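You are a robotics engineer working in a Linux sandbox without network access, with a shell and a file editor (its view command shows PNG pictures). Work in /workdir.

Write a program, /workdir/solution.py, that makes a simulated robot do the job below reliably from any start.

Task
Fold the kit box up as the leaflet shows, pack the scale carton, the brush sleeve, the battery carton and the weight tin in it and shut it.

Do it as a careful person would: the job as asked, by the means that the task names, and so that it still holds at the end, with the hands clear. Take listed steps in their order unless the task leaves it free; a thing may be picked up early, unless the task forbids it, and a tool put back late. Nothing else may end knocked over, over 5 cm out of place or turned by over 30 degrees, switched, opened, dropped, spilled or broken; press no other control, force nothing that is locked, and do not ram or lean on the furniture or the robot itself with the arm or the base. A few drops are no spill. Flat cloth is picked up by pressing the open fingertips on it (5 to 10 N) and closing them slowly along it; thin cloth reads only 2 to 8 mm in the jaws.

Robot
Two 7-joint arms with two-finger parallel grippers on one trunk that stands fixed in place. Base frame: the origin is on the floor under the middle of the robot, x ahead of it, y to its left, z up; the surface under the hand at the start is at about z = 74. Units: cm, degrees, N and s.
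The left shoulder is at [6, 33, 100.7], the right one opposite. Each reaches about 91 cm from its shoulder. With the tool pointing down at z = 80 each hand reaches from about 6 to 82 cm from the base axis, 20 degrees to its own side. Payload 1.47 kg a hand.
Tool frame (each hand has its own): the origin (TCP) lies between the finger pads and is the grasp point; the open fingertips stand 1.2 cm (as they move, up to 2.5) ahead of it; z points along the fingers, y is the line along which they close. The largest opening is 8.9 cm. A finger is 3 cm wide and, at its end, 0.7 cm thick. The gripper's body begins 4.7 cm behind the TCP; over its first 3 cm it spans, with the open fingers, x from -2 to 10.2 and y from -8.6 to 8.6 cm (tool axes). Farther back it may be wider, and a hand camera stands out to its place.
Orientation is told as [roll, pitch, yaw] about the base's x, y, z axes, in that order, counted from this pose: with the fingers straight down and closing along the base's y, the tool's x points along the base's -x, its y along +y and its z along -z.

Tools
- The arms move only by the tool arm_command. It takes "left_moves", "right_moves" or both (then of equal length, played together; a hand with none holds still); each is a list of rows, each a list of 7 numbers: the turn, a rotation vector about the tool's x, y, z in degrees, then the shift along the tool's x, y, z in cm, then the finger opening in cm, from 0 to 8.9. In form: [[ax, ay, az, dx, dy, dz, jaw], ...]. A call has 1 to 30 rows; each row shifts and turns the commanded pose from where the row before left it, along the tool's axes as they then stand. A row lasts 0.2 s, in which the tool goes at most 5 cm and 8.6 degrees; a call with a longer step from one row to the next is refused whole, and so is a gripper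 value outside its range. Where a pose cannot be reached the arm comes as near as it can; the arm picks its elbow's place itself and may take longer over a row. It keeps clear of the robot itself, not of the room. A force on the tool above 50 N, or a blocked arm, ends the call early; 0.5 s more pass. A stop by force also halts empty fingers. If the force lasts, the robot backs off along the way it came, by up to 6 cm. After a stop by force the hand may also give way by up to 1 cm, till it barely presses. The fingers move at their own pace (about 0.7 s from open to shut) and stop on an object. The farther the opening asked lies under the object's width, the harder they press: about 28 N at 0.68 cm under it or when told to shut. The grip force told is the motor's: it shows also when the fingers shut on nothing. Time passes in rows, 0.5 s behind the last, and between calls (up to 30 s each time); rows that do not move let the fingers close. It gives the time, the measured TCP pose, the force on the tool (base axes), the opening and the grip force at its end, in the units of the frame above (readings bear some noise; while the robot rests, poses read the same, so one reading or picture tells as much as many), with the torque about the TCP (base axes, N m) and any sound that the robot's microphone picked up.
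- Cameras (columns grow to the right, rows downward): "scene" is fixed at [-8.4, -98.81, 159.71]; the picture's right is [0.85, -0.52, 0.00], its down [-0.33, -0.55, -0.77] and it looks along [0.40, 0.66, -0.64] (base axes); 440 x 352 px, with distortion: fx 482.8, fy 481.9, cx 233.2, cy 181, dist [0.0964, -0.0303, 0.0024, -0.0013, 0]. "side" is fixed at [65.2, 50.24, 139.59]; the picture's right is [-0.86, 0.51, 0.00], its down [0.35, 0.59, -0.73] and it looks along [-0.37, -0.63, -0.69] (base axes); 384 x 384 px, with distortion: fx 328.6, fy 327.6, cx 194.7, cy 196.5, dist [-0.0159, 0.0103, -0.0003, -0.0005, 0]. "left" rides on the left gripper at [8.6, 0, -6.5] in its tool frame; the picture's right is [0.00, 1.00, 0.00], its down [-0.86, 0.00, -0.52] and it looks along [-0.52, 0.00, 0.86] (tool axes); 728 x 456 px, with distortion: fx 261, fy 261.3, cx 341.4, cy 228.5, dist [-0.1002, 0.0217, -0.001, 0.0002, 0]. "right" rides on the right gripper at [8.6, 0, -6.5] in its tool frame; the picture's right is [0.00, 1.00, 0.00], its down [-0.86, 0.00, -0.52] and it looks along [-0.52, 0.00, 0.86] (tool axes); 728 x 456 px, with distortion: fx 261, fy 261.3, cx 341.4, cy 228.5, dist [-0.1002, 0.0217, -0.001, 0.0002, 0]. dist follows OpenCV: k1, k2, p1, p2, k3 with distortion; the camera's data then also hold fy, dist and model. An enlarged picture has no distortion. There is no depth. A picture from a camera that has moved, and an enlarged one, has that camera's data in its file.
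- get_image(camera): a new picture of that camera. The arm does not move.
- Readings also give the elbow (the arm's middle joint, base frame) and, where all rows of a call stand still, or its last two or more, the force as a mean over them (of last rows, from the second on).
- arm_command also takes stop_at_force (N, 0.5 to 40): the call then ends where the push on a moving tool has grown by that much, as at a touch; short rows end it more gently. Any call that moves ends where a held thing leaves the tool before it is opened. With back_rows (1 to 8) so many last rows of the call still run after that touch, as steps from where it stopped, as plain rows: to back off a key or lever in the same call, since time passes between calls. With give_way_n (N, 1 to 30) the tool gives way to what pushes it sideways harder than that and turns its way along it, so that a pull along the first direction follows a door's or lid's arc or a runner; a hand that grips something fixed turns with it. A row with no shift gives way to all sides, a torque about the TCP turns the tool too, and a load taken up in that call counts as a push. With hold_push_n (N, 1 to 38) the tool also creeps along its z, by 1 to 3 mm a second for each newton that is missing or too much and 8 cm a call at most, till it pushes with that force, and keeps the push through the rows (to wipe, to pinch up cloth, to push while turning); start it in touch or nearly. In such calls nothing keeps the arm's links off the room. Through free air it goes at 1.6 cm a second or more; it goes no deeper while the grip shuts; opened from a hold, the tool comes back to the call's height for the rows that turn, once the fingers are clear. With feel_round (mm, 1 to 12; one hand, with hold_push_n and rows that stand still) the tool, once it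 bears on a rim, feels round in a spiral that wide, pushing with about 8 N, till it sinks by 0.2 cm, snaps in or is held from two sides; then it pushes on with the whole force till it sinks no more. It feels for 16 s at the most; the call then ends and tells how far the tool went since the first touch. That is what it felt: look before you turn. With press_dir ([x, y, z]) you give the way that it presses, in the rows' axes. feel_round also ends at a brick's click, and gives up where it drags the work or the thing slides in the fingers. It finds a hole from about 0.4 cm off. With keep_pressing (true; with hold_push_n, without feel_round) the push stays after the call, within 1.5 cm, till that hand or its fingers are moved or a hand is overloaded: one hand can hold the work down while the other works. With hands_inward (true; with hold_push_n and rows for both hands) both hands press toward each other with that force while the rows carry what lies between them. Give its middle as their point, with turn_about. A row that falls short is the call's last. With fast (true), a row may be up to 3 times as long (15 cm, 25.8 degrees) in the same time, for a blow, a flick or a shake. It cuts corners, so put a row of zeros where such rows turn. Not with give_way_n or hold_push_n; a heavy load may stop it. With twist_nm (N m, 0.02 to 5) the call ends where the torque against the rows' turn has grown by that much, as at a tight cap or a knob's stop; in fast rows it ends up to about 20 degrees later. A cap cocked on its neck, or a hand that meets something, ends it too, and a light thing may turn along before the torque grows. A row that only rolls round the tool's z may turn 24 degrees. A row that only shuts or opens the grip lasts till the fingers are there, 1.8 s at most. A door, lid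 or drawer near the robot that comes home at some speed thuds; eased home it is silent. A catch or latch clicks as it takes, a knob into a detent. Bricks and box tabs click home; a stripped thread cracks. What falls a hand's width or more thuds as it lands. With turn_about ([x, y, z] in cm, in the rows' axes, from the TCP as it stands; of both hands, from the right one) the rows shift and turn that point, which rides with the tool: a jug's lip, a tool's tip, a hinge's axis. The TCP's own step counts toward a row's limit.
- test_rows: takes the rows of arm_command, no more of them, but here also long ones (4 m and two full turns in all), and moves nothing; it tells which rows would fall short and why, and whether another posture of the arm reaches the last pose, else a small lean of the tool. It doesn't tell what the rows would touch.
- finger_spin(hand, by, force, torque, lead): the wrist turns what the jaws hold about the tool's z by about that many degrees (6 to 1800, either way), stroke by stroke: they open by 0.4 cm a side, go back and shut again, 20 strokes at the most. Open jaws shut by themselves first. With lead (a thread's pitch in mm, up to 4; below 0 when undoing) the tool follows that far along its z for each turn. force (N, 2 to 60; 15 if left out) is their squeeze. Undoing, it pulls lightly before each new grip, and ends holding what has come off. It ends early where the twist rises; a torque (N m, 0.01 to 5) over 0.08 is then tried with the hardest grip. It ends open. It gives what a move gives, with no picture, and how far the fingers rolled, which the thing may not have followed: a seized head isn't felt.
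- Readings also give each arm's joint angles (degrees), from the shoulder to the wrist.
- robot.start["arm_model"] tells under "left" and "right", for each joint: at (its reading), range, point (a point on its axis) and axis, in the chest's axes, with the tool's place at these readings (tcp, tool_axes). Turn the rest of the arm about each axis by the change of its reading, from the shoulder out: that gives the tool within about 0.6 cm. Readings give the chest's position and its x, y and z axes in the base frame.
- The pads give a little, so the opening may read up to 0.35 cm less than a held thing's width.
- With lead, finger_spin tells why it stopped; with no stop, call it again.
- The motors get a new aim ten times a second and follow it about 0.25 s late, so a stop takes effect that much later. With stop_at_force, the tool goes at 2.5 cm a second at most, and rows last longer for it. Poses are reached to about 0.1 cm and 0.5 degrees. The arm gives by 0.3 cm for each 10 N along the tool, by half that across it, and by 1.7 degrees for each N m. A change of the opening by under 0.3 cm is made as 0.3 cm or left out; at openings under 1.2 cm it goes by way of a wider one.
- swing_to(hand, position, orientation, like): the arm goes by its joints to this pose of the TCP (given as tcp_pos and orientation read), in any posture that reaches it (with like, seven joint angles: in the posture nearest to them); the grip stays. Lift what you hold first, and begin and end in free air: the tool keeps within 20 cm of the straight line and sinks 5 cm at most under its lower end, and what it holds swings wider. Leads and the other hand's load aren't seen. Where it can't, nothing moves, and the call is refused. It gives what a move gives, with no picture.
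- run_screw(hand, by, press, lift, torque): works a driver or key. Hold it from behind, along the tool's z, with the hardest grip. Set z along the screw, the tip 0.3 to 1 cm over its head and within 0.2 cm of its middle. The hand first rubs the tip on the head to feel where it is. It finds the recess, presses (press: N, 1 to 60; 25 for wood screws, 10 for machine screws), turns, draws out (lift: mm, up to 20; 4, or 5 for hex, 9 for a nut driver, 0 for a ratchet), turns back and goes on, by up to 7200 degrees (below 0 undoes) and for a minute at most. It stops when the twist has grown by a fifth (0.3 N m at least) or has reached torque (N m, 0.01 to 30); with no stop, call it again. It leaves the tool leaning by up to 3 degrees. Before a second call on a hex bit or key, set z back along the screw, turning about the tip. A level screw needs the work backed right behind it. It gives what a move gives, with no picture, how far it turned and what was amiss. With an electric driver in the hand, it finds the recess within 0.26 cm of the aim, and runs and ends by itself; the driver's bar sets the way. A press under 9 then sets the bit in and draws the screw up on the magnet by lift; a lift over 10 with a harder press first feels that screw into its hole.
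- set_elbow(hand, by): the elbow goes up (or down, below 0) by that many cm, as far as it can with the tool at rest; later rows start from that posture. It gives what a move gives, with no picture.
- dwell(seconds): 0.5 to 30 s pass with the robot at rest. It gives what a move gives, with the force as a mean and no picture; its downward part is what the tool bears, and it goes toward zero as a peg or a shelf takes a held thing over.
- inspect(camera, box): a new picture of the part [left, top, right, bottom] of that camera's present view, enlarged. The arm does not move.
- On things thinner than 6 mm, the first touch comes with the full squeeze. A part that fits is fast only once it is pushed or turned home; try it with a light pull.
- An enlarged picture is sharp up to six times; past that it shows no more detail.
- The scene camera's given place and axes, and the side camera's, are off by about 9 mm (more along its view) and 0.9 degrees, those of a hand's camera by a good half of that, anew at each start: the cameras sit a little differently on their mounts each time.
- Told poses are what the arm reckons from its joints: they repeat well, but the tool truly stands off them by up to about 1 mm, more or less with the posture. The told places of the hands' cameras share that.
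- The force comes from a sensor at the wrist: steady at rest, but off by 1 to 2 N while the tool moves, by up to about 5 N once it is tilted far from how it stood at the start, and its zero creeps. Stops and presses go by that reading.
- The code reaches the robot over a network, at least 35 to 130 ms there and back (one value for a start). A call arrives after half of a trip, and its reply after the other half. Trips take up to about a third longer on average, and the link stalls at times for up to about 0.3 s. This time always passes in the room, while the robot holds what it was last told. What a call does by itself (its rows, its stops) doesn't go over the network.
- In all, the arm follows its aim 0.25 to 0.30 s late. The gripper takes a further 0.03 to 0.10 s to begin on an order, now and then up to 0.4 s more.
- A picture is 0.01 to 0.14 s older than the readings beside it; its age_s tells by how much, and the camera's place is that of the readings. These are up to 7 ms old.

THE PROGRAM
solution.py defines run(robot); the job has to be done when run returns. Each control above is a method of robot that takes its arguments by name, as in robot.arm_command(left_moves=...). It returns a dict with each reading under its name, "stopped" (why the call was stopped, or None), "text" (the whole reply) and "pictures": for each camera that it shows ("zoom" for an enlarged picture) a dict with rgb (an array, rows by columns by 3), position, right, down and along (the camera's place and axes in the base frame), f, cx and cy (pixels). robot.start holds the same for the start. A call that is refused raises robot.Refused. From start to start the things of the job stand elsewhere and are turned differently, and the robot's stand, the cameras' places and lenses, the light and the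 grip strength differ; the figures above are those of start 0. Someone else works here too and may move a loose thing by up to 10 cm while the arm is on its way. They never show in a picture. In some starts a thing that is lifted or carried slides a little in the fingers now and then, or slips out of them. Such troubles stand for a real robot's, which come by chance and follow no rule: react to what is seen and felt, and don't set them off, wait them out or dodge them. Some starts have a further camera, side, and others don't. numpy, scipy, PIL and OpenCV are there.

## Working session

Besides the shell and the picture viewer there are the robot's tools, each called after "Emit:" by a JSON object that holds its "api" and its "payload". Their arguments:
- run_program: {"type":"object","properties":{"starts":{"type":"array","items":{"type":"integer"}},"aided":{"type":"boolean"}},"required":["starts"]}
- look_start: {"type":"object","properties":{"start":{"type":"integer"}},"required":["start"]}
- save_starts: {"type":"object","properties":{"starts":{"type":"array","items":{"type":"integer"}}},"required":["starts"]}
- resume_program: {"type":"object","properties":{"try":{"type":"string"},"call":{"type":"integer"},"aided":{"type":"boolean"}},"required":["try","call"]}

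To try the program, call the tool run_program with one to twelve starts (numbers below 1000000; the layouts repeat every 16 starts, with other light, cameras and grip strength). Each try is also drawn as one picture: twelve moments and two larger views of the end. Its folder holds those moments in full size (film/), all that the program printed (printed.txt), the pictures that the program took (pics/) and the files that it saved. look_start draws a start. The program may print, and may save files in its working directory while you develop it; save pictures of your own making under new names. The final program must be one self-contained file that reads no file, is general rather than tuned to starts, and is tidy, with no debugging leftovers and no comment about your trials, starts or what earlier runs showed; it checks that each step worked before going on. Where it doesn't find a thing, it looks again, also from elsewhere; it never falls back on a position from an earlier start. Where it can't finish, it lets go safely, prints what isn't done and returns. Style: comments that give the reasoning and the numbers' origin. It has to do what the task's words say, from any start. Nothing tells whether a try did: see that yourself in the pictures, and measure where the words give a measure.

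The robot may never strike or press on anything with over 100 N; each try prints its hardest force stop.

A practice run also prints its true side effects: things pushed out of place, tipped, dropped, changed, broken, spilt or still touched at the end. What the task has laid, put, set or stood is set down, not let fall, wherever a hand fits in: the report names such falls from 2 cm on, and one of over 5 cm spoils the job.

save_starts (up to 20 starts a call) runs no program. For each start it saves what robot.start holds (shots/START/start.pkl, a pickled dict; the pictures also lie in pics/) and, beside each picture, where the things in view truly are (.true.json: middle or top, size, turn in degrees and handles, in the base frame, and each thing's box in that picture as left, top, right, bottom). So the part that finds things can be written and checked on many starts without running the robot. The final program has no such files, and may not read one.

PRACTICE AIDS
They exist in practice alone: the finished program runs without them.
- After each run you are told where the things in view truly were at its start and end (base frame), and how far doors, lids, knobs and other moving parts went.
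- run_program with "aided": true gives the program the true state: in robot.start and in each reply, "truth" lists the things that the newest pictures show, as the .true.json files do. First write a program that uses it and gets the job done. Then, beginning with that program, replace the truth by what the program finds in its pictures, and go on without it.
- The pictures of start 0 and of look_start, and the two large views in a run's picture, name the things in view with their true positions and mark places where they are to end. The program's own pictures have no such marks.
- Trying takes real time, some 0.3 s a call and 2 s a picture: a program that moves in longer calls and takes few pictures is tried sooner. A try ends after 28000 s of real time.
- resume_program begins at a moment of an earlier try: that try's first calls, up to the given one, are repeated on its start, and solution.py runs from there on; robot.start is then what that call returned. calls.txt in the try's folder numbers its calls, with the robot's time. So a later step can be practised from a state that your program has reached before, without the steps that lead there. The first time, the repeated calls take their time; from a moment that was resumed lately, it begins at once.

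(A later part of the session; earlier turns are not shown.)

```bash
cd /workdir && cat lib.py
```

```text
import numpy as np, pickle, cv2, re
from PIL import Image
from scipy.spatial.transform import Rotation as Rot
np.set_printoptions(precision=2,suppress=True,linewidth=200)
R0=np.diag([-1.,1.,-1.]); UP=np.array([0,0,1.]); TZ=74.0
SH={'left':np.array([6,33.]),'right':np.array([6,-33.])}
def A(*a): return np.array(a,float)
def unit(v): v=np.asarray(v,float); return v/np.linalg.norm(v)
def rot(axis,deg): return Rot.from_rotvec(unit(axis)*np.radians(deg)).as_matrix()
def sin(a): return np.sin(np.radians(a))
def cos(a): return np.cos(np.radians(a))
def rpy2R(o): return Rot.from_euler('xyz',o,degrees=True).as_matrix()@R0
def R2rpy(R): return Rot.from_matrix(R@R0).as_euler('xyz',degrees=True)
def frame(z,x):
    z=unit(z); x=np.asarray(x,float); x=unit(x-z*(x@z)); return np.stack([x,np.cross(z,x),z],1)
def hand(cam,lean_to=None,lean=0):
    """fingers down, camera toward cam; then the wrist leans toward lean_to"""
    R=frame(-UP,cam)
    return rot(np.cross(UP,lean_to),lean)@R if lean else R
def tipz(w):
    s=(w/2+2.6-3.5)/5.5
    return 5.9098+5.5*np.sqrt(1-s*s)+6.1-15.0
def tips(w,sides=(-1,1)):
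    zt=tipz(w); k=w/2
    return np.array([(sx*(1.2+0.4*sin(a)),sy*(k+t),zt-0.4+0.4*cos(a)) for sy in sides for sx in(-1,1) for t in(0,0.6) for a in(0,22,45,68,90)]+[(sx*0.8,sy*(k+1.3),zt-0.8) for sy in sides for sx in(-1,1)])
def lowest(p,R,w):
    zt=tipz(w); k=w/2
    pts=[(x,y*sy,z) for sy in(-1,1) for x,y,z in [(0.8,5.3+k*0.8,zt-6-k*0.4),(-0.8,5.3+k*0.8,zt-6-k*0.4),(2.2,5.3,-4.6),(-2.2,5.3,-4.6),(9.6,1.6,-6.2),(11.4,1.6,-8.7),(-5.8,1.6,-8)]]
    return (p+np.vstack([pts,tips(w)])@R.T)[:,2].min()
class Bot:
    def __init__(s,robot):
        s.r=robot; s.last=robot.start; s.truth={}; s.cmd={}; s.jaw={}
        s.note(robot.start)
        for h in('left','right'): s.sync(h); s.jaw[h]=min(8.9,max(0,s.last[h+'_grip_width']+0.02))
        s.see()
    def note(s,r):
        if 'left_tcp_pos' in r: s.last=r
        for t in r.get('truth') or []: s.truth[t['name']]=t
        return r
    def pose(s,h): return A(*s.last[h+'_tcp_pos']),rpy2R(s.last[h+'_orientation'])
    def sync(s,h): s.cmd[h]=s.pose(h)
    def F(s,h): return A(*s.last[h+'_force'])
    def rows(s,paths,step=4.0,turn=8.0):
        n=len(next(iter(paths.values()))); out={h:[] for h in paths}; cur={h:s.cmd[h]+(s.jaw[h],) for h in paths}; ends={h:[] for h in paths}
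        for i in range(n):
            k=1
            for h in paths:
                p,R,j=paths[h][i]; k=max(k,int(np.ceil(np.linalg.norm(p-cur[h][0])/step-1e-6)),int(np.ceil(np.degrees(Rot.from_matrix(cur[h][1].T@R).magnitude())/turn-1e-6)))
            for h in paths:
                p,R,j=paths[h][i]; p0,Ra,j0=cur[h]; rv=Rot.from_matrix(Ra.T@R).as_rotvec()/k; Rc=Ra
                if j is None: j=j0
                for m in range(k):
                    out[h].append([float(x) for x in (*np.degrees(rv),*(Rc.T@(p-p0)/k),j)]); Rc=Rc@Rot.from_rotvec(rv).as_matrix()
                    ends[h].append((p0+(p-p0)*(m+1)/k,Rc,j))
                cur[h]=(p,R,j)
        return out,ends
    def go(s,paths,step=4.0,turn=8.0,free=False,**kw):
        out,ends=s.rows(paths,step,turn); n=len(next(iter(out.values())))
        if 'stop_at_force' not in kw and 'hold_push_n' not in kw:
            for h in ends:
                z=min(lowest(*e) for e in ends[h])
                if z<73.3: print('FLOOR',h,z); raise SystemExit
        for a in range(0,n,30):
            r=s.note(s.r.arm_command(**{h+'_moves':out[h][a:a+30] for h in out},**kw))
            for h in out:
                e=ends[h][min(a+30,n)-1]; s.cmd[h]=e[:2]; s.jaw[h]=e[2]
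                if r['stopped'] or 'hold_push_n' in kw: s.sync(h)
            bad=[k+': '+str(r[k])[:250] for k in r if 'reach' in k or 'short' in k or 'clear' in k]
            if bad: print('SHORT',bad); s.log('short',h); raise SystemExit
            for k in r:
                if 'sound' in k or 'heard' in k: print('SOUND',k,r[k])
            if r['stopped']:
                if 'left the tool' in r['stopped'] and not free:
                    k=a+int(re.search(r'row (\d+)',r['stopped']).group(1))-1; print('(left the tool)')
                    return s.go({h:ends[h][k:] for h in ends},step,turn,**kw)
                if 'stop_at_force' not in kw and not free: print('STOP',r['stopped']); s.log('stop',h); raise SystemExit
                break
        return r
    def move(s,h,p=None,R=None,j=None,**kw):
        return s.go({h:[(s.cmd[h][0] if p is None else A(*p),s.cmd[h][1] if R is None else R,j)]},**kw)
    def shift(s,h,d,**kw): return s.move(h,s.cmd[h][0]+d,**kw)
    def travel(s,h,p,R,j=None):
        """free move; the roll goes the way round that keeps the camera from pointing at the shoulder"""
        def split(p,R):
            ax=np.cross(-UP,R[:,2]); n=np.linalg.norm(ax); rv=ax/n*np.arctan2(n,-R[2,2]) if n>1e-9 else ax
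            x=Rot.from_rotvec(-rv).apply(R[:,0]); d=SH[h]-p[:2]; sh=np.degrees(np.arctan2(d[1],d[0]))%360
            return rv,sh+(np.degrees(np.arctan2(x[1],x[0]))-sh)%360
        p0,Ra=s.cmd[h]; (r0,y0),(r1,y1)=split(p0,Ra),split(p,R)
        n=max(1,int(np.ceil(max(np.linalg.norm(p-p0)/3.5,(abs(y1-y0)+np.degrees(np.linalg.norm(r1-r0)))/7.9))))
        path=[(p0+(p-p0)*t,Rot.from_rotvec(r0+(r1-r0)*t).as_matrix()@frame(-UP,A(cos(y0+(y1-y0)*t),sin(y0+(y1-y0)*t),0)),j) for t in np.arange(1,n+1)/n]
        s.go({h:path}); s.sync(h); s.move(h,p,R)
    def dwell(s,t): return s.note(s.r.dwell(seconds=t))
    def pic(s,cam,name=None,box=None):
        r=s.note(s.r.inspect(camera=cam,box=box) if box else s.r.get_image(camera=cam)); p=r['pictures']['zoom' if box else cam]
        if name: Image.fromarray(p['rgb']).save(name+'.png'); pickle.dump(dict(p,truth=s.truth,read={k:v for k,v in s.last.items() if k.startswith(('left_','right_'))}),open(name+'.pkl','wb'))
        return p
    def see(s):
        t=s.truth['kit box']; s.c=A(t['centre'][0],t['centre'][1],TZ); s.B=rot(UP,t['yaw']+180)
    def W(s,*p): return s.c+s.B@A(*p).ravel()
    def L(s,p): return s.B.T@(p-s.c)
    def bgo(s,h,path,**kw): return s.go({h:[(s.W(p),s.B@R,j) for p,R,j in path]},**kw)
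    def ang(s):
        t=s.truth['kit box']
        now={''.join(w[0] for w in n.split()[2:]) if n!='kit box lid' else 'lid':round(t['now']) for n,t in sorted(s.truth.items()) if 'now' in t}; now['box']=(*t['centre'][:2],round(t['yaw']),t['tilt'])
        old=getattr(s,'told',{}); s.told=now
        return ' '.join(f'{k}={v}' for k,v in now.items() if old.get(k,0)!=v)
    def log(s,tag,h):
        print(tag,f"t{s.last['time']:.0f}",s.L(s.pose(h)[0]).round(1),"F",(s.B.T@s.F(h)).round(),f"w{s.last[h+'_grip_width']} g{s.last[h+'_gripper_force']:.0f}",s.ang())
U=A(1,0,0); V=A(0,1,0)
def hold(b,h,u,v,to,lean=45,w=3.0,force=35,z=0.3,cam=None):
    R=hand(-to if cam is None else cam,to,lean); T=tips(w)@R.T; low=T[T[:,2]<T[:,2].min()+1e-6].mean(0)
    p=A(u,v,z)-low
    b.travel(h,b.W(p+A(0,0,12)),b.B@R,w); b.move(h,b.W(p+A(0,0,0.4)))
    kw=dict(hold_push_n=force,keep_pressing=True,press_dir=list(R.T@-UP))
    b.go({h:[b.cmd[h]+(None,)]*10},**kw)
    b.go({h:[(b.cmd[h][0]+b.F(h)*A(1,1,0)/20,b.cmd[h][1],None)]*4},**kw); b.log('hold',h); b.see()
def unhold(b,h):
    b.go({h:[b.cmd[h]+(None,)]*3},hold_push_n=1,press_dir=list(b.cmd[h][1].T@-UP)); b.shift(h,A(0,0,2),free=True); b.sync(h); b.shift(h,A(0,0,11)); b.log('unhold',h)
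def stroke(b,h,E,e,L,cam,force,angles,w=4.0,lean=6,gap=0.6,high=6):
    R=hand(cam,e,lean); sy=np.sign(R[:,1]@e); pad=R@A(0,sy*w/2,tipz(w)); p0=E+e*gap-pad
    b.travel(h,b.W(p0+UP*high),b.B@R,w); b.move(h,b.W(p0+UP*0.35)); zero=b.F(h)
    down=dict(hold_push_n=6,press_dir=list(R.T@-UP),free=True)
    b.go({h:[b.cmd[h]+(None,)]*4},**down)
    b.shift(h,b.B@-e*(gap+0.1+force/16),step=0.12,**down); f0=b.B.T@b.F(h)
    kw=dict(hold_push_n=force,press_dir=list(R.T@-e),free=True); arc=lambda a:b.B@(e*cos(a)+UP*sin(a))*L
    n=0
    for a0,a1 in zip([0]+angles,angles):
        p=b.cmd[h][0]-arc(a0); r=b.go({h:[(p+arc(a),b.cmd[h][1],None) for a in np.linspace(a0,a1,min(int(L*(a1-a0)/8),30))]},**kw)
        b.log(f'stroke {force} {a1} {f0[:2]@e[:2]:.1f} {r["stopped"]}',h)
        if np.linalg.norm(b.F(h)-zero)<1.3: break
        n+=1
    p=b.L(b.cmd[h][0]); b.move(h,b.W(p+e*((p0-p)@e)),step=0.7,free=True); b.shift(h,UP*1,free=True); b.sync(h); b.see()
    return n
def lift(b,h,H,e,L,cam,L1=None):
    E=H*A(1,1,0)+e*L
    for k in range(4):
        if stroke(b,h,E,e,L1 or L,cam,13,[25,40])<1: continue
        if stroke(b,h,E,e,L,cam,5,[35,62])==2: return
    raise SystemExit
def push_pose(H,e,L,a,r,R,w=0.0):
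    """leading finger against the outer face of a flap standing at a degrees"""
    t=e*cos(a)+UP*sin(a); n=e*sin(a)-UP*cos(a); sy=-np.sign(R[:,1]@e)
    if a<=90:
        E=H+t*L+n*0.15; over=min(E[2]-0.2,np.interp(a,[40,90],[2.4,L-r+0.8]))
        return E-e*np.interp(a,[15,30,60,90],[0,0.3,0.3,0])-R@A(0,sy*(w/2+1.3),tipz(w)-over),R,w
    T=tips(w,(sy,))@R.T; d=T@n; k=T[d<d.min()+0.2].mean(0); k=k+n*(d.min()-k@n)
    return H+t*r+n*0.15-k,R,w
def push_over(b,h,H,e,L,cam,top,r,wait):
    R=hand(cam); at=lambda a:push_pose(H,e,L,a,r,R)
    p=at(15)[0]+e*0.8; b.bgo(h,[(p+UP*7,R,0.0),(p,R,0.0)],step=2)
    b.bgo(h,[at(a) for a in list(range(15,int(top),5))+[top]]); b.log(top,h)
    b.dwell(wait)
    b.bgo(h,[at(a) for a in range(int(top),69,-8)]); b.shift(h,UP*6); b.log('rest',h); b.see()
def side(b,sg,wait=12):
    h='right'; H=A(sg*9.65,-3,0.15); e=U*sg
    lift(b,h,H,e,5.35,-V)
    push_over(b,h,H,e,5.35,-V,150,4.4,wait)
def ear(b,h,sg,ev,top,wait,z=0.65,r=4.3):
    H=A(sg*9.65,ev*7.33,0); n0=U*-sg; t0=V*ev
    def at(a,du=0):
        t=t0*cos(a)+n0*sin(a); n=n0*cos(a)-t0*sin(a); R=hand(V*ev,-n,10)
        T=tips(0)@R.T; low=T[:,2].min(); T[:,2]=0; d=T@n; k=np.exp((d-d.max())/0.15); k=k@T/k.sum(); k=k+n*(d.max()-k@n)
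        return (H+t*r-n*0.15-k-n0*du+UP*(z-low),R,0.0)
    p,R,_=at(0,2.4); b.travel(h,b.W(p+UP*8),b.B@R,0.0); b.bgo(h,[(p,R,0.0)],stop_at_force=8)
    for path in ([at(0,1.3)]+[at(a) for a in range(0,41,10)],[at(a) for a in range(50,91,10)],[at(a) for a in list(range(100,int(top),10))+[top]]):
        r_=b.bgo(h,path,step=1,stop_at_force=15); b.log(f'ear {r_["stopped"]}',h)
        if r_['stopped']: raise SystemExit
    b.dwell(wait)
    b.bgo(h,[at(a) for a in range(int(top),59,-15)],step=1.5); b.shift(h,UP*8); b.log('rest',h); b.see()
def prj(pic,P):
    d=P-pic['position']; z=d@pic['along']; return A(pic['f']*(d@pic['right'])/z+pic['cx'],pic['f']*(d@pic['down'])/z+pic['cy'])
def zoom(b,cam,P,half,name):
    q=prj(b.pic(cam),P); b.pic(cam,name,[int(q[0]-half),int(q[1]-half),int(q[0]+half),int(q[1]+half)])
def touch(P,n,R,w=0.0):
    """TCP pose whose closed tip touches the plane (P, outer normal n) at P"""
    T=tips(w)@R.T; d=T@n; k=np.exp(-(d-d.min())/0.12); k=k@T/k.sum(); k=k+n*(d.min()-k@n)
    return P-k,R,w
def vz(a): return A(0,cos(a),sin(a))
def prefold(b,u=0.0,a=80,top=125):
    h='left'; H=A(u,7.65,0.15); R=hand(U); at=lambda x:push_pose(H,V,11.2,x,9.8,R)
    p=at(12)[0]+V*0.8; b.bgo(h,[(p+UP*10,R,0.0),(p,R,0.0)],step=2); b.bgo(h,[at(x) for x in range(12,a+1,4)]); b.log('fw',h)
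    at=lambda T:touch(H+5.33*vz(a)+0.69*vz(a+min(T/2,45))+np.interp(T,[0,90],[4.2,4.0])*vz(a+T)+0.15*vz(a+T-90),vz(a+T-90),R)
    for T0 in range(0,top,25):
        r=b.bgo(h,[at(T) for T in range(T0+5,min(T0+25,top)+1,5)],stop_at_force=15); b.log(f'{min(T0+25,top)} {r["stopped"] and "stop"}',h)
        if r['stopped'] or b.F(h)[2]>18: break
    b.dwell(10)
    b.bgo(h,[at(T) for T in range(T0+15,44,-15)]); b.bgo(h,[(A(u,11,16),R,0.0)],step=1.5); b.log('rest',h)
def pinch(b,u=4.0):
    h='left'
    def outer(P,th,w):
        R=hand(U,V,th); return P+U*u-R@A(0,np.sign(R[:,1]@V)*w/2,tipz(w)),R,float(w)
    wall=lambda a,s:A(0,7.65,0.15)+s*vz(a)+0.15*vz(a-90)
    P=wall(30,4.0); p,R,w=outer(P,45,8.9)
    b.bgo(h,[(p-R[:,2]*9+UP*3,R,8.9),(p-R[:,2]*5,R,8.9),(p,R,8.9)],step=2); b.log('in',h)
    b.bgo(h,[outer(wall(a,np.interp(a,[30,70],[4.0,3.2])),np.interp(a,[40,70],[45,38]),8.9) for a in range(35,91,5)]); b.log('up',h)
    def at(T):
        P=A(0,7.65,5.48)+0.69*vz(90+min(T,70))+np.interp(T,[90,140,180],[3.8,4.6,4.2])*vz(90+T)+0.15*vz(T); Q=A(0,np.interp(T,[100,170],[7.6,7.8]),min(3.0,P[2])); d=P-Q
        return outer(Q,np.degrees(np.arctan2(d[2],-d[1])),np.linalg.norm(d))
    Q=A(0,7.6,3.0); b.bgo(h,[outer(Q,th,w) for th,w in zip(np.linspace(38,52,8),np.linspace(8.9,6.6,8))]); b.log('near',h)
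    for rng in(range(60,91,5),range(95,121,5),range(125,151,5),range(155,166,5),(170,175),(180,180,180)):
        r=b.bgo(h,[at(T) for T in rng],step=1,stop_at_force=20); b.log(rng[-1],h)
        if r['stopped']: print(r['stopped']); b.pic('right','jam'); raise SystemExit
def press(b):
    h='right'; unhold(b,h)
    R=hand(-V,unit(-U-V),30); p,_,_=touch(A(-6.5,7.2,5.95),UP,R)
    b.travel(h,b.W(-8,-6,18),b.B@R,0.0); b.bgo(h,[(p+UP*3,R,0.0),(p+UP*0.3,R,0.0)],step=2)
    for f in(10,15,20,25,30,38):
        r=b.go({h:[b.cmd[h]+(None,)]*5},hold_push_n=f,press_dir=list(R.T@-UP)); b.log(f,h)
        if r.get('heard'): break
    b.log('   left','left')
    b.shift(h,UP*2,free=True); b.sync(h); b.shift(h,UP*5); b.log('up',h)
    b.move('left',j=4.0); b.log('open','left'); b.shift('left',UP*8); b.log('off','left')
def nudge(b,h,sg,v,cam):
    R=hand(cam); p=A(sg*(9.8+1.3),v,3.5+2.5)
    b.bgo(h,[(p+A(sg*2,0,6),R,0.0),(p+A(sg*2,0,0),R,0.0)]); b.bgo(h,[(p-U*sg*0.3,R,0.0)],step=0.4,stop_at_force=8); b.log('nudge',h)
    b.bgo(h,[(p+A(sg*1.5,0,0),R,0.0),(p+A(sg*1.5,0,6),R,0.0)]); b.log('rest',h)
def precrease(b):
    h='left'; E=A(0,18.87,0); H=A(0,12.98,0.15)
    stroke(b,h,E,V,5.9,U,13,[25,40]); stroke(b,h,E,V,5.9,U,13,[35,50])
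    push_over(b,h,H,V,5.9,U,125,4.3,10); b.pic('right','pre')
    stroke(b,h,A(0,13.3,0),V,5.6,U,5,[35,62],w=5,gap=2,high=8); b.log('raised',h)
```

```bash
cd /workdir && cat exp/e12.py && echo ------- && cat exp/e13.py && cat mk.sh && ls runs | tail -12 && cat clear.py
```

```text
def run(robot):
    b=Bot(robot); h='right'
    drag(b,(46,-19),-4)
    b.travel(h,b.W(-13,-12,20),b.B@hand(-V),0.0)
    hold(b,'left',0,4,V,w=0.0)
    side(b,-1)
    b.shift(h,UP*6); b.move(h,b.W(-8,-10,20)); b.move(h,b.W(14,-10,20))
    side(b,1)
    b.move(h,b.W(10,-12,16))
    ear(b,h,1,-1,148,8)
    ear(b,h,-1,-1,148,8)
    unhold(b,'left'); b.travel('left',b.W(0,20,20),b.B@hand(V),0.0)
    b.move(h,b.W(0,-14,18)); hold(b,'right',0,-4.5,-V,30,0.0,cam=U)
    ear(b,'left',1,1,140,8)
    ear(b,'left',-1,1,140,8)
    lift(b,'left',A(0,7.65,0.15),V,11.22,U,5.9)
    prefold(b); pinch(b)
-------
def run(robot):
    b=Bot(robot); b.jaw={'left':4.0,'right':0.0}
    prefold(b); pinch(b); press(b)
#!/bin/sh
cat /workdir/lib.py "$@" > /workdir/solution.py
037_start7
038_start7
039_start7
040_start7
041_start7
042_start7
043_start7
044_start7
045_start7
046_start7
047_start7
048_start7
import numpy as np
from scipy.spatial import cKDTree
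from lib import *
def box(x,y,z,s=0.6):
    g=[np.linspace(a,b,max(2,int((b-a)/s)+1)) for a,b in(x,y,z)]; P=np.stack(np.meshgrid(*g),-1).reshape(-1,3)
    return P[np.any([np.isin(P[:,i],(g[i][0],g[i][-1])) for i in range(3)],0)]
def cloud(p,R,w):
    zt=tipz(w); k=w/2; parts=[box((-2.2,2.2),(-5.3,5.3),(-12,-4.6)),box((-3.8,3.8),(-4.5,4.5),(-22,-12)),box((-5.8,-3.3),(-1.6,1.6),(-12.5,-8)),box((7.5,11.3),(-1.6,1.6),(-10,-6.3)),box((2,8),(-1,1),(-12,-8))]
    for sy in(-1,1):
        parts+=[box((-1.6,1.6),sorted((sy*k,sy*(k+0.6))),(zt-3.9,zt)),box((-.8,.8),sorted((sy*k,sy*(k+1.3))),(zt-3.9,zt-0.8))]
        parts+=[box((-1.6,1.6),sorted((sy*k,sy*(k+1.3+t*(4.0-0.2*k)))),(zt-3.9-t*2.1-0.3,zt-3.9-t*2.1)) for t in(0.3,0.6,1)]
    return p+np.vstack(parts)@R.T
def gap(a,b): return cKDTree(cloud(*a)).query(cloud(*b))[0].min()
if __name__=='__main__':
    for ul in(0,3,4,5):
        L=(A(ul,7.3,4.2),hand(U),1.0)
        print(ul,[(lean,round(gap(L,touch(A(-6.5,7.2,5.95),UP,hand(-V,unit(d),lean))),1)) for d in(-U-0.5*V,-U-V,-V) for lean in(25,35)])
```

```bash
cd /workdir && ls runs/047_start7 runs/047_start7/film runs/048_start7/film && tail -30 runs/047_start7/printed.txt && echo ---- && tail -40 runs/048_start7/printed.txt && echo ---- && tail -45 runs/041_start7/printed.txt && grep -n "def drag" -A14 lib.py exp/*.py | head -40
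```

```text
runs/047_start7:
calls.txt
film
film.png
off.pkl
off.png
pics
printed.txt
solution.py

runs/047_start7/film:
00_391s.png
01_391s.png
02_391s.png
03_412s.png
04_412s.png
05_412s.png
06_412s.png
07_412s.png
08_412s.png
09_420s.png
10_420s.png
11_420s.png

runs/048_start7/film:
00_299s.png
01_317s.png
02_317s.png
03_339s.png
04_339s.png
05_358s.png
06_358s.png
07_379s.png
08_379s.png
09_400s.png
10_400s.png
11_419s.png
pinch t394 [-0.1  7.2  5.1] F [ 1. -2.  1.] w1.16 g7 fw=90 iw=122 lbe=86 lfe=90 ls=88 rbe=86 rs=88 wt=52 box=(46.5, -18.6, 178, 0)
unhold t397 [-0.6 -5.5 15.4] F [-0. -1.  1.] w0.0 g21 iw=121 wt=54 box=(46.4, -18.6, 178, 0)
10 t407 [-7.4  7.9 10.4] F [-5. -3. 12.] w0.0 g20 iw=120 rbe=85 wt=58 box=(46.5, -17.9, 178, 1)
   left t407 [-0.1  8.   4. ] F [ 4.  2. -5.] w1.04 g4 
20 t409 [-7.4  8.  10. ] F [-6. -4. 19.] w0.0 g20 wt=59 box=(46.5, -17.8, 178, 0)
   left t409 [-0.1  8.1  3.7] F [ 4.  2. -9.] w1.0 g4 
(left the tool)
30 t413 [-7.3  8.   9.3] F [-1. -1.  2.] w0.0 g20 iw=118 wt=61 box=(46.9, -18.1, 179, 0)
   left t413 [0.2 7.9 4.4] F [-0.  0. -0.] w0.96 g3 
SOUND heard click, click
38 t415 [-7.3  8.1  7.9] F [-12.  -7.  36.] w0.0 g20 iw=92 ls=89 rs=89 wt=89 box=(47.0, -18.0, 179, 0)
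   left t415 [0.3 8.  4.3] F [ 2.  2. -1.] w0.96 g3 
up t417 [-7.2  8.  13.4] F [-1. -1.  1.] w0.0 g21 iw=91 wt=90 box=(46.9, -18.1, 179, 0)
open t419 [0.2 7.9 4.3] F [-0.  0. -0.] w4.04 g0 wt=88
off t420 [ 0.3  7.8 12.4] F [-0. -0. -1.] w4.04 g0 
----
fw t350 [-0.  10.9 11.4] F [-1.  2. -1.] w0.0 g21 fw=70 iw=7 lbe=86 lfe=85 ls=80 rbe=86 rfe=85 rs=82 wt=14 box=(46.4, -18.5, 178, 0)
25 None t352 [-0.   8.9 12. ] F [-0.  2.  1.] w0.0 g20 fw=81 lfe=88 rfe=88
50 None t354 [-0.   6.7 11.5] F [-1.  3. -0.] w0.0 g20 fw=91 iw=9 lfe=93 rfe=94 wt=18
75 None t355 [-0.   5.2 10.5] F [-1.  3.  2.] w0.0 g20 fw=93 iw=14 lfe=106 rfe=108 rs=81 wt=31
100 None t357 [-0.   4.2  9.1] F [-3.  7.  8.] w0.0 g21 iw=21 lfe=107 rfe=111 wt=51
125 None t358 [0.2 3.8 8.3] F [-4.  8. 19.] w0.0 g18 iw=51 lfe=105 ls=81 rfe=108 wt=38
rest t372 [-0.  10.9 16.1] F [-0. -1. -0.] w0.0 g21 fw=52 iw=28 lfe=83 ls=84 rfe=87 rs=85 wt=24 box=(46.4, -18.6, 178, 0)
in t376 [4.  8.8 6. ] F [ 1.  1. -0.] w8.84 g0 rfe=84
up t379 [4.  5.  7.1] F [1. 4. 0.] w8.88 g2 fw=87 lfe=89 ls=82 rfe=89 rs=84
near t382 [4.1 7.6 6.9] F [-2. 12.  3.] w7.28 g16 fw=72 iw=41 lfe=86 rfe=87 wt=26
90 t384 [4.2 7.3 6.1] F [-2. 13.  2.] w6.12 g22 fw=66 iw=63 lfe=85 rfe=85 rs=83 wt=36 box=(46.5, -18.6, 178, 0)
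120 t386 [4.2 5.9 5.5] F [ 3.  2. -0.] w5.53 g21 fw=79 iw=88 lfe=97 ls=85 rfe=94 rs=85 wt=22
150 t388 [4.1 5.7 5.2] F [ 1. -2.  8.] w5.36 g22 fw=82 iw=98 lfe=88 rfe=88 wt=20 box=(46.4, -18.6, 178, 0)
165 t389 [4.1 5.7 5.1] F [ 3. -8.  7.] w5.32 g21 rs=86
175 t390 [4.1 5.9 5. ] F [  4. -13.   6.] w5.32 g20 iw=99 ls=86 box=(46.4, -18.5, 178, 0)
180 t392 [4.  6.1 4.9] F [  4. -14.   4.] w5.28 g24 iw=102 lfe=89 rfe=89 wt=18 box=(46.3, -18.4, 179, 0)
unhold t396 [-0.6 -5.6 15.5] F [-1. -1.  1.] w0.0 g20 bw=-2 fw=90 iw=123 lfe=90 ls=89 rbe=85 rfe=90 rs=89 wt=53 box=(46.3, -18.5, 178, 0)
10 t405 [-6.9  7.8  8.7] F [-3.  1.  9.] w0.0 g20 bw=1 iw=120 wt=58 box=(46.4, -18.6, 178, 4)
15 t407 [-6.7  7.9  8.4] F [-0.  1. 13.] w0.0 g21 bw=0 box=(46.4, -18.6, 178, 1)
20 t408 [-7.   7.6  7.5] F [-0.  1.  2.] w0.0 g19 box=(46.7, -19.0, -178, 0)
25 t410 [-7.   7.8  5.4] F [-0.  3.  5.] w0.0 g19 wt=60 box=(47.2, -19.2, -175, 0)
30 t412 [-7.1  7.9  3.2] F [-2.  6. 10.] w0.0 g20 box=(47.5, -19.4, -172, 0)
38 t413 [-7.   8.   2.8] F [-7.  1. 37.] w0.0 g20 iw=119 box=(47.6, -19.4, -172, 0)
   left t413 [4.  7.1 4.1] F [ 1. -3. -0.] w1.44 g11 
up t416 [-7.   7.5  8.3] F [-1. -1.  1.] w0.0 g21 box=(46.7, -18.8, -179, 0)
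open t417 [4.  7.2 4. ] F [-0. -1.  0.] w3.96 g1 fw=89 iw=106 ls=87 wt=48 box=(47.0, -18.6, -176, 0)
off t419 [ 3.9  7.3 11.9] F [-0.  0. -1.] w3.96 g0 fw=53 iw=70 lfe=83 ls=84 rfe=85 rs=87 wt=34 box=(47.6, -20.4, -171, 0)
----
ear None t181 [  7.9  -12.33   3.32] F [ 0.23 -0.99  0.4 ] w0.0 box [46.5, -18.8, 74.1] 178 t0 | lbe=41 ls=86 rfe=-11 rs=86
ear None t183 [ 5.28 -9.37  3.28] F [-0.24 -1.81  0.4 ] w0.0 box [46.5, -18.8, 74.1] 178 t0 | lbe=90 ls=85 rfe=-11 rs=86
ear None t186 [ 6.07 -5.22  3.24] F [-0.79 -0.43  0.8 ] w0.0 box [46.5, -18.8, 74.1] 178 t0 | lbe=146 ls=80 rfe=-11 rs=86
rest t197 [  5.92 -10.71  11.24] F [-0.57 -0.82 -0.2 ] w0.0 box [46.5, -18.8, 74.1] 178 t0 | lbe=86 ls=80 rfe=-11 rs=86
ear None t207 [ -7.91 -12.36   3.28] F [-0.85 -1.43  0.9 ] w0.0 box [46.5, -18.8, 74.1] 178 t0 | lbe=86 ls=80 rbe=41 rfe=-11 rs=87
ear None t209 [-5.34 -9.32  3.28] F [-0.35 -1.41  0.9 ] w0.0 box [46.5, -18.8, 74.1] 178 t0 | lbe=86 ls=80 rbe=90 rfe=-11 rs=86
ear None t212 [-6.01 -5.23  3.25] F [-0.05 -1.3  -0.1 ] w0.0 box [46.5, -18.8, 74.1] 178 t0 | lbe=86 ls=80 rbe=145 rfe=-11 rs=84
rest t223 [ -6.05 -10.76  11.29] F [-0.56 -1.02  0.2 ] w0.0 box [46.5, -18.8, 74.1] 178 t0 | lbe=86 ls=80 rbe=86 rfe=-11 rs=84
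unhold t227 [-0.63  5.24 15.63] F [0.75 1.43 0.  ] w0.0 box [46.3, -18.4, 74.2] 178 t0 | lbe=86 ls=80 rbe=86 rfe=-11 rs=84
hold t246 [-0.02 -5.24  2.42] F [-1.19 -0.34 34.4 ] w0.0 box [46.4, -18.4, 74.1] 178 t0 | lbe=86 ls=80 rbe=86 rfe=-11 rs=84
ear None t257 [ 8.14 12.36  3.31] F [ 0.89  0.33 -0.6 ] w0.0 box [46.4, -18.4, 74.1] 178 t0 | lbe=86 lfe=38 ls=86 rbe=86 rfe=-11 rs=84
ear None t260 [5.44 9.4  3.32] F [-0.12  0.7  -0.1 ] w0.0 box [46.4, -18.4, 74.1] 178 t0 | lbe=86 lfe=90 ls=85 rbe=86 rfe=-11 rs=84
ear None t262 [5.88 5.72 3.42] F [-0.63  0.78  0.5 ] w0.0 box [46.4, -18.4, 74.1] 178 t0 | lbe=86 lfe=140 ls=81 rbe=86 rfe=-11 rs=84
rest t274 [ 6.53 11.22 11.36] F [-0.01  0.3  -0.5 ] w0.0 box [46.4, -18.4, 74.1] 178 t0 | lbe=86 lfe=82 ls=81 rbe=86 rfe=-11 rs=84
ear None t283 [-8.09 12.44  3.26] F [-0.75  1.37 -0.3 ] w0.0 box [46.4, -18.4, 74.1] 178 t0 | lbe=86 lfe=82 ls=81 rbe=86 rfe=40 rs=88
ear None t286 [-5.39  9.45  3.27] F [ 0.45  1.32 -0.2 ] w0.0 box [46.4, -18.4, 74.1] 178 t0 | lbe=86 lfe=82 ls=81 rbe=86 rfe=90 rs=86
ear None t288 [-5.81  5.84  3.23] F [ 0.28  0.51 -0.6 ] w0.0 box [46.4, -18.4, 74.1] 178 t0 | lbe=86 lfe=82 ls=81 rbe=86 rfe=138 rs=84
rest t300 [-6.57 11.24 11.21] F [ 0.09  0.3  -0.3 ] w0.0 box [46.4, -18.4, 74.1] 178 t0 | lbe=86 lfe=82 ls=81 rbe=86 rfe=82 rs=83
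stroke 13 25 10.9 None t314 [ 0.07 16.26  4.7 ] F [-0.84 12.48  1.6 ] w4.24 box [46.4, -18.5, 74.1] 178 t0 | iw=10 lbe=86 lfe=82 ls=81 rbe=86 rfe=82 rs=83 wt=11
stroke 13 40 10.9 None t317 [ 0.09 15.43  6.07] F [-0.78 10.78  3.5 ] w4.2 box [46.4, -18.5, 74.1] 178 t0 | iw=16 lbe=86 lfe=82 ls=81 rbe=86 rfe=82 rs=83 wt=24
stroke 5 35 2.7 None t332 [ 0.06 14.38  8.83] F [ 0.51  2.62 -0.9 ] w4.04 box [46.4, -18.5, 74.1] 178 t0 | fw=24 iw=10 lbe=86 lfe=82 ls=81 rbe=86 rfe=82 rs=83 wt=19
stroke 5 62 2.7 None t339 [ 0.03 10.15 12.3 ] F [ 0.15  1.41 -1.  ] w4.0 box [46.4, -18.5, 74.1] 178 t0 | fw=54 iw=9 lbe=86 lfe=82 ls=81 rbe=86 rfe=82 rs=83 wt=17
f90 t351 [ 0.01  9.07 11.61] F [-1.05  1.46  0.4 ] w0.0 box [46.4, -18.5, 74.1] 178 t0 | fw=81 iw=7 lbe=86 lfe=87 ls=80 rbe=86 rfe=88 rs=82 wt=14
45 t354 [ 0.06  5.54 11.12] F [-0.14  3.9   0.5 ] w0.0 box [46.4, -18.5, 74.1] 178 t0 | fw=93 iw=14 lbe=86 lfe=106 ls=80 rbe=86 rfe=108 rs=81 wt=25
90 t356 [0.15 3.16 8.92] F [-0.88  5.07  7.9 ] w0.0 box [46.4, -18.5, 74.1] 178 t0 | fw=93 iw=27 lbe=86 lfe=110 ls=81 rbe=86 rfe=117 rs=81 wt=51
135 t358 [0.32 2.62 7.94] F [-8.33 12.32 41.  ] w0.0 box [46.4, -18.5, 74.1] 178 t0 | fw=93 iw=61 lbe=86 lfe=107 ls=82 rbe=86 rfe=111 rs=82 wt=33
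rest t373 [-0.01  9.   14.94] F [-0.3  -0.11 -0.5 ] w0.0 box [46.4, -18.6, 74.1] 178 t0 | fw=52 iw=48 lbe=86 lfe=83 ls=84 rbe=86 rfe=85 rs=87 wt=25
in t376 [-0.01  8.07  6.27] F [ 0.56  1.12 -0.2 ] w8.88 box [46.4, -18.6, 74.1] 178 t0 | fw=52 iw=48 lbe=86 lfe=83 ls=84 rbe=86 rfe=85 rs=87 wt=25
up t379 [-0.06  5.08  7.04] F [ 0.37  3.82 -0.7 ] w8.88 box [46.4, -18.6, 74.1] 178 t0 | fw=86 iw=48 lbe=86 lfe=89 ls=82 rbe=86 rfe=89 rs=86 wt=25
90 t383 [-0.04  6.67  6.37] F [-0.47  1.98  1.6 ] w5.36 box [46.5, -18.6, 74.1] 178 t0 | fw=87 iw=62 lbe=86 lfe=89 ls=82 rbe=86 rfe=89 rs=85 wt=33
120 t385 [0.01 6.47 5.73] F [-0.62  0.68  4.7 ] w4.28 box [46.5, -18.6, 74.1] 178 t0 | fw=89 iw=83 lbe=86 lfe=90 ls=82 rbe=86 rfe=89 rs=85 wt=35
150 t388 [0.02 6.57 5.38] F [-0.54 -1.62  4.5 ] w3.0 box [46.5, -18.6, 74.1] 178 t0 | fw=89 iw=106 lbe=86 lfe=89 ls=84 rbe=86 rfe=90 rs=85 wt=35
165 t390 [0.01 6.71 5.25] F [ 0.3  -2.99  2.  ] w2.24 box [46.5, -18.6, 74.1] 178 t0 | fw=89 iw=112 lbe=86 lfe=90 ls=86 rbe=86 rfe=90 rs=86 wt=42
175 t391 [0.02 6.85 5.22] F [ 1.52 -3.55  1.9 ] w1.76 box [46.5, -18.6, 74.1] 178 t0 | fw=90 iw=115 lbe=86 lfe=90 ls=87 rbe=86 rfe=90 rs=87 wt=47
180 t392 [0.01 7.07 5.14] F [ 0.58 -2.28  2.  ] w1.27 box [46.5, -18.6, 74.1] 178 t0 | fw=90 iw=121 lbe=86 lfe=90 ls=87 rbe=86 rfe=90 rs=87 wt=51
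shut t394 [-0.    7.22  5.03] F [ 1.13 -0.76  1.2 ] w0.92 box [46.5, -18.6, 74.1] 178 t0 | fw=90 iw=122 lbe=86 lfe=90 ls=88 rbe=86 rfe=90 rs=88 wt=57
open t396 [-0.08  7.19  4.97] F [-1.34 -1.75  0.5 ] w4.08 box [46.5, -18.6, 74.1] 178 t0 | fw=88 iw=106 lbe=86 lfe=89 ls=88 rbe=86 rfe=89 rs=88 wt=44
off t397 [-0.01  7.31 12.95] F [-0.4  -0.11 -0.6 ] w4.04 box [46.5, -18.6, 74.1] 178 t0 | fw=52 iw=69 lbe=86 lfe=83 ls=84 rbe=86 rfe=85 rs=87 wt=29
```

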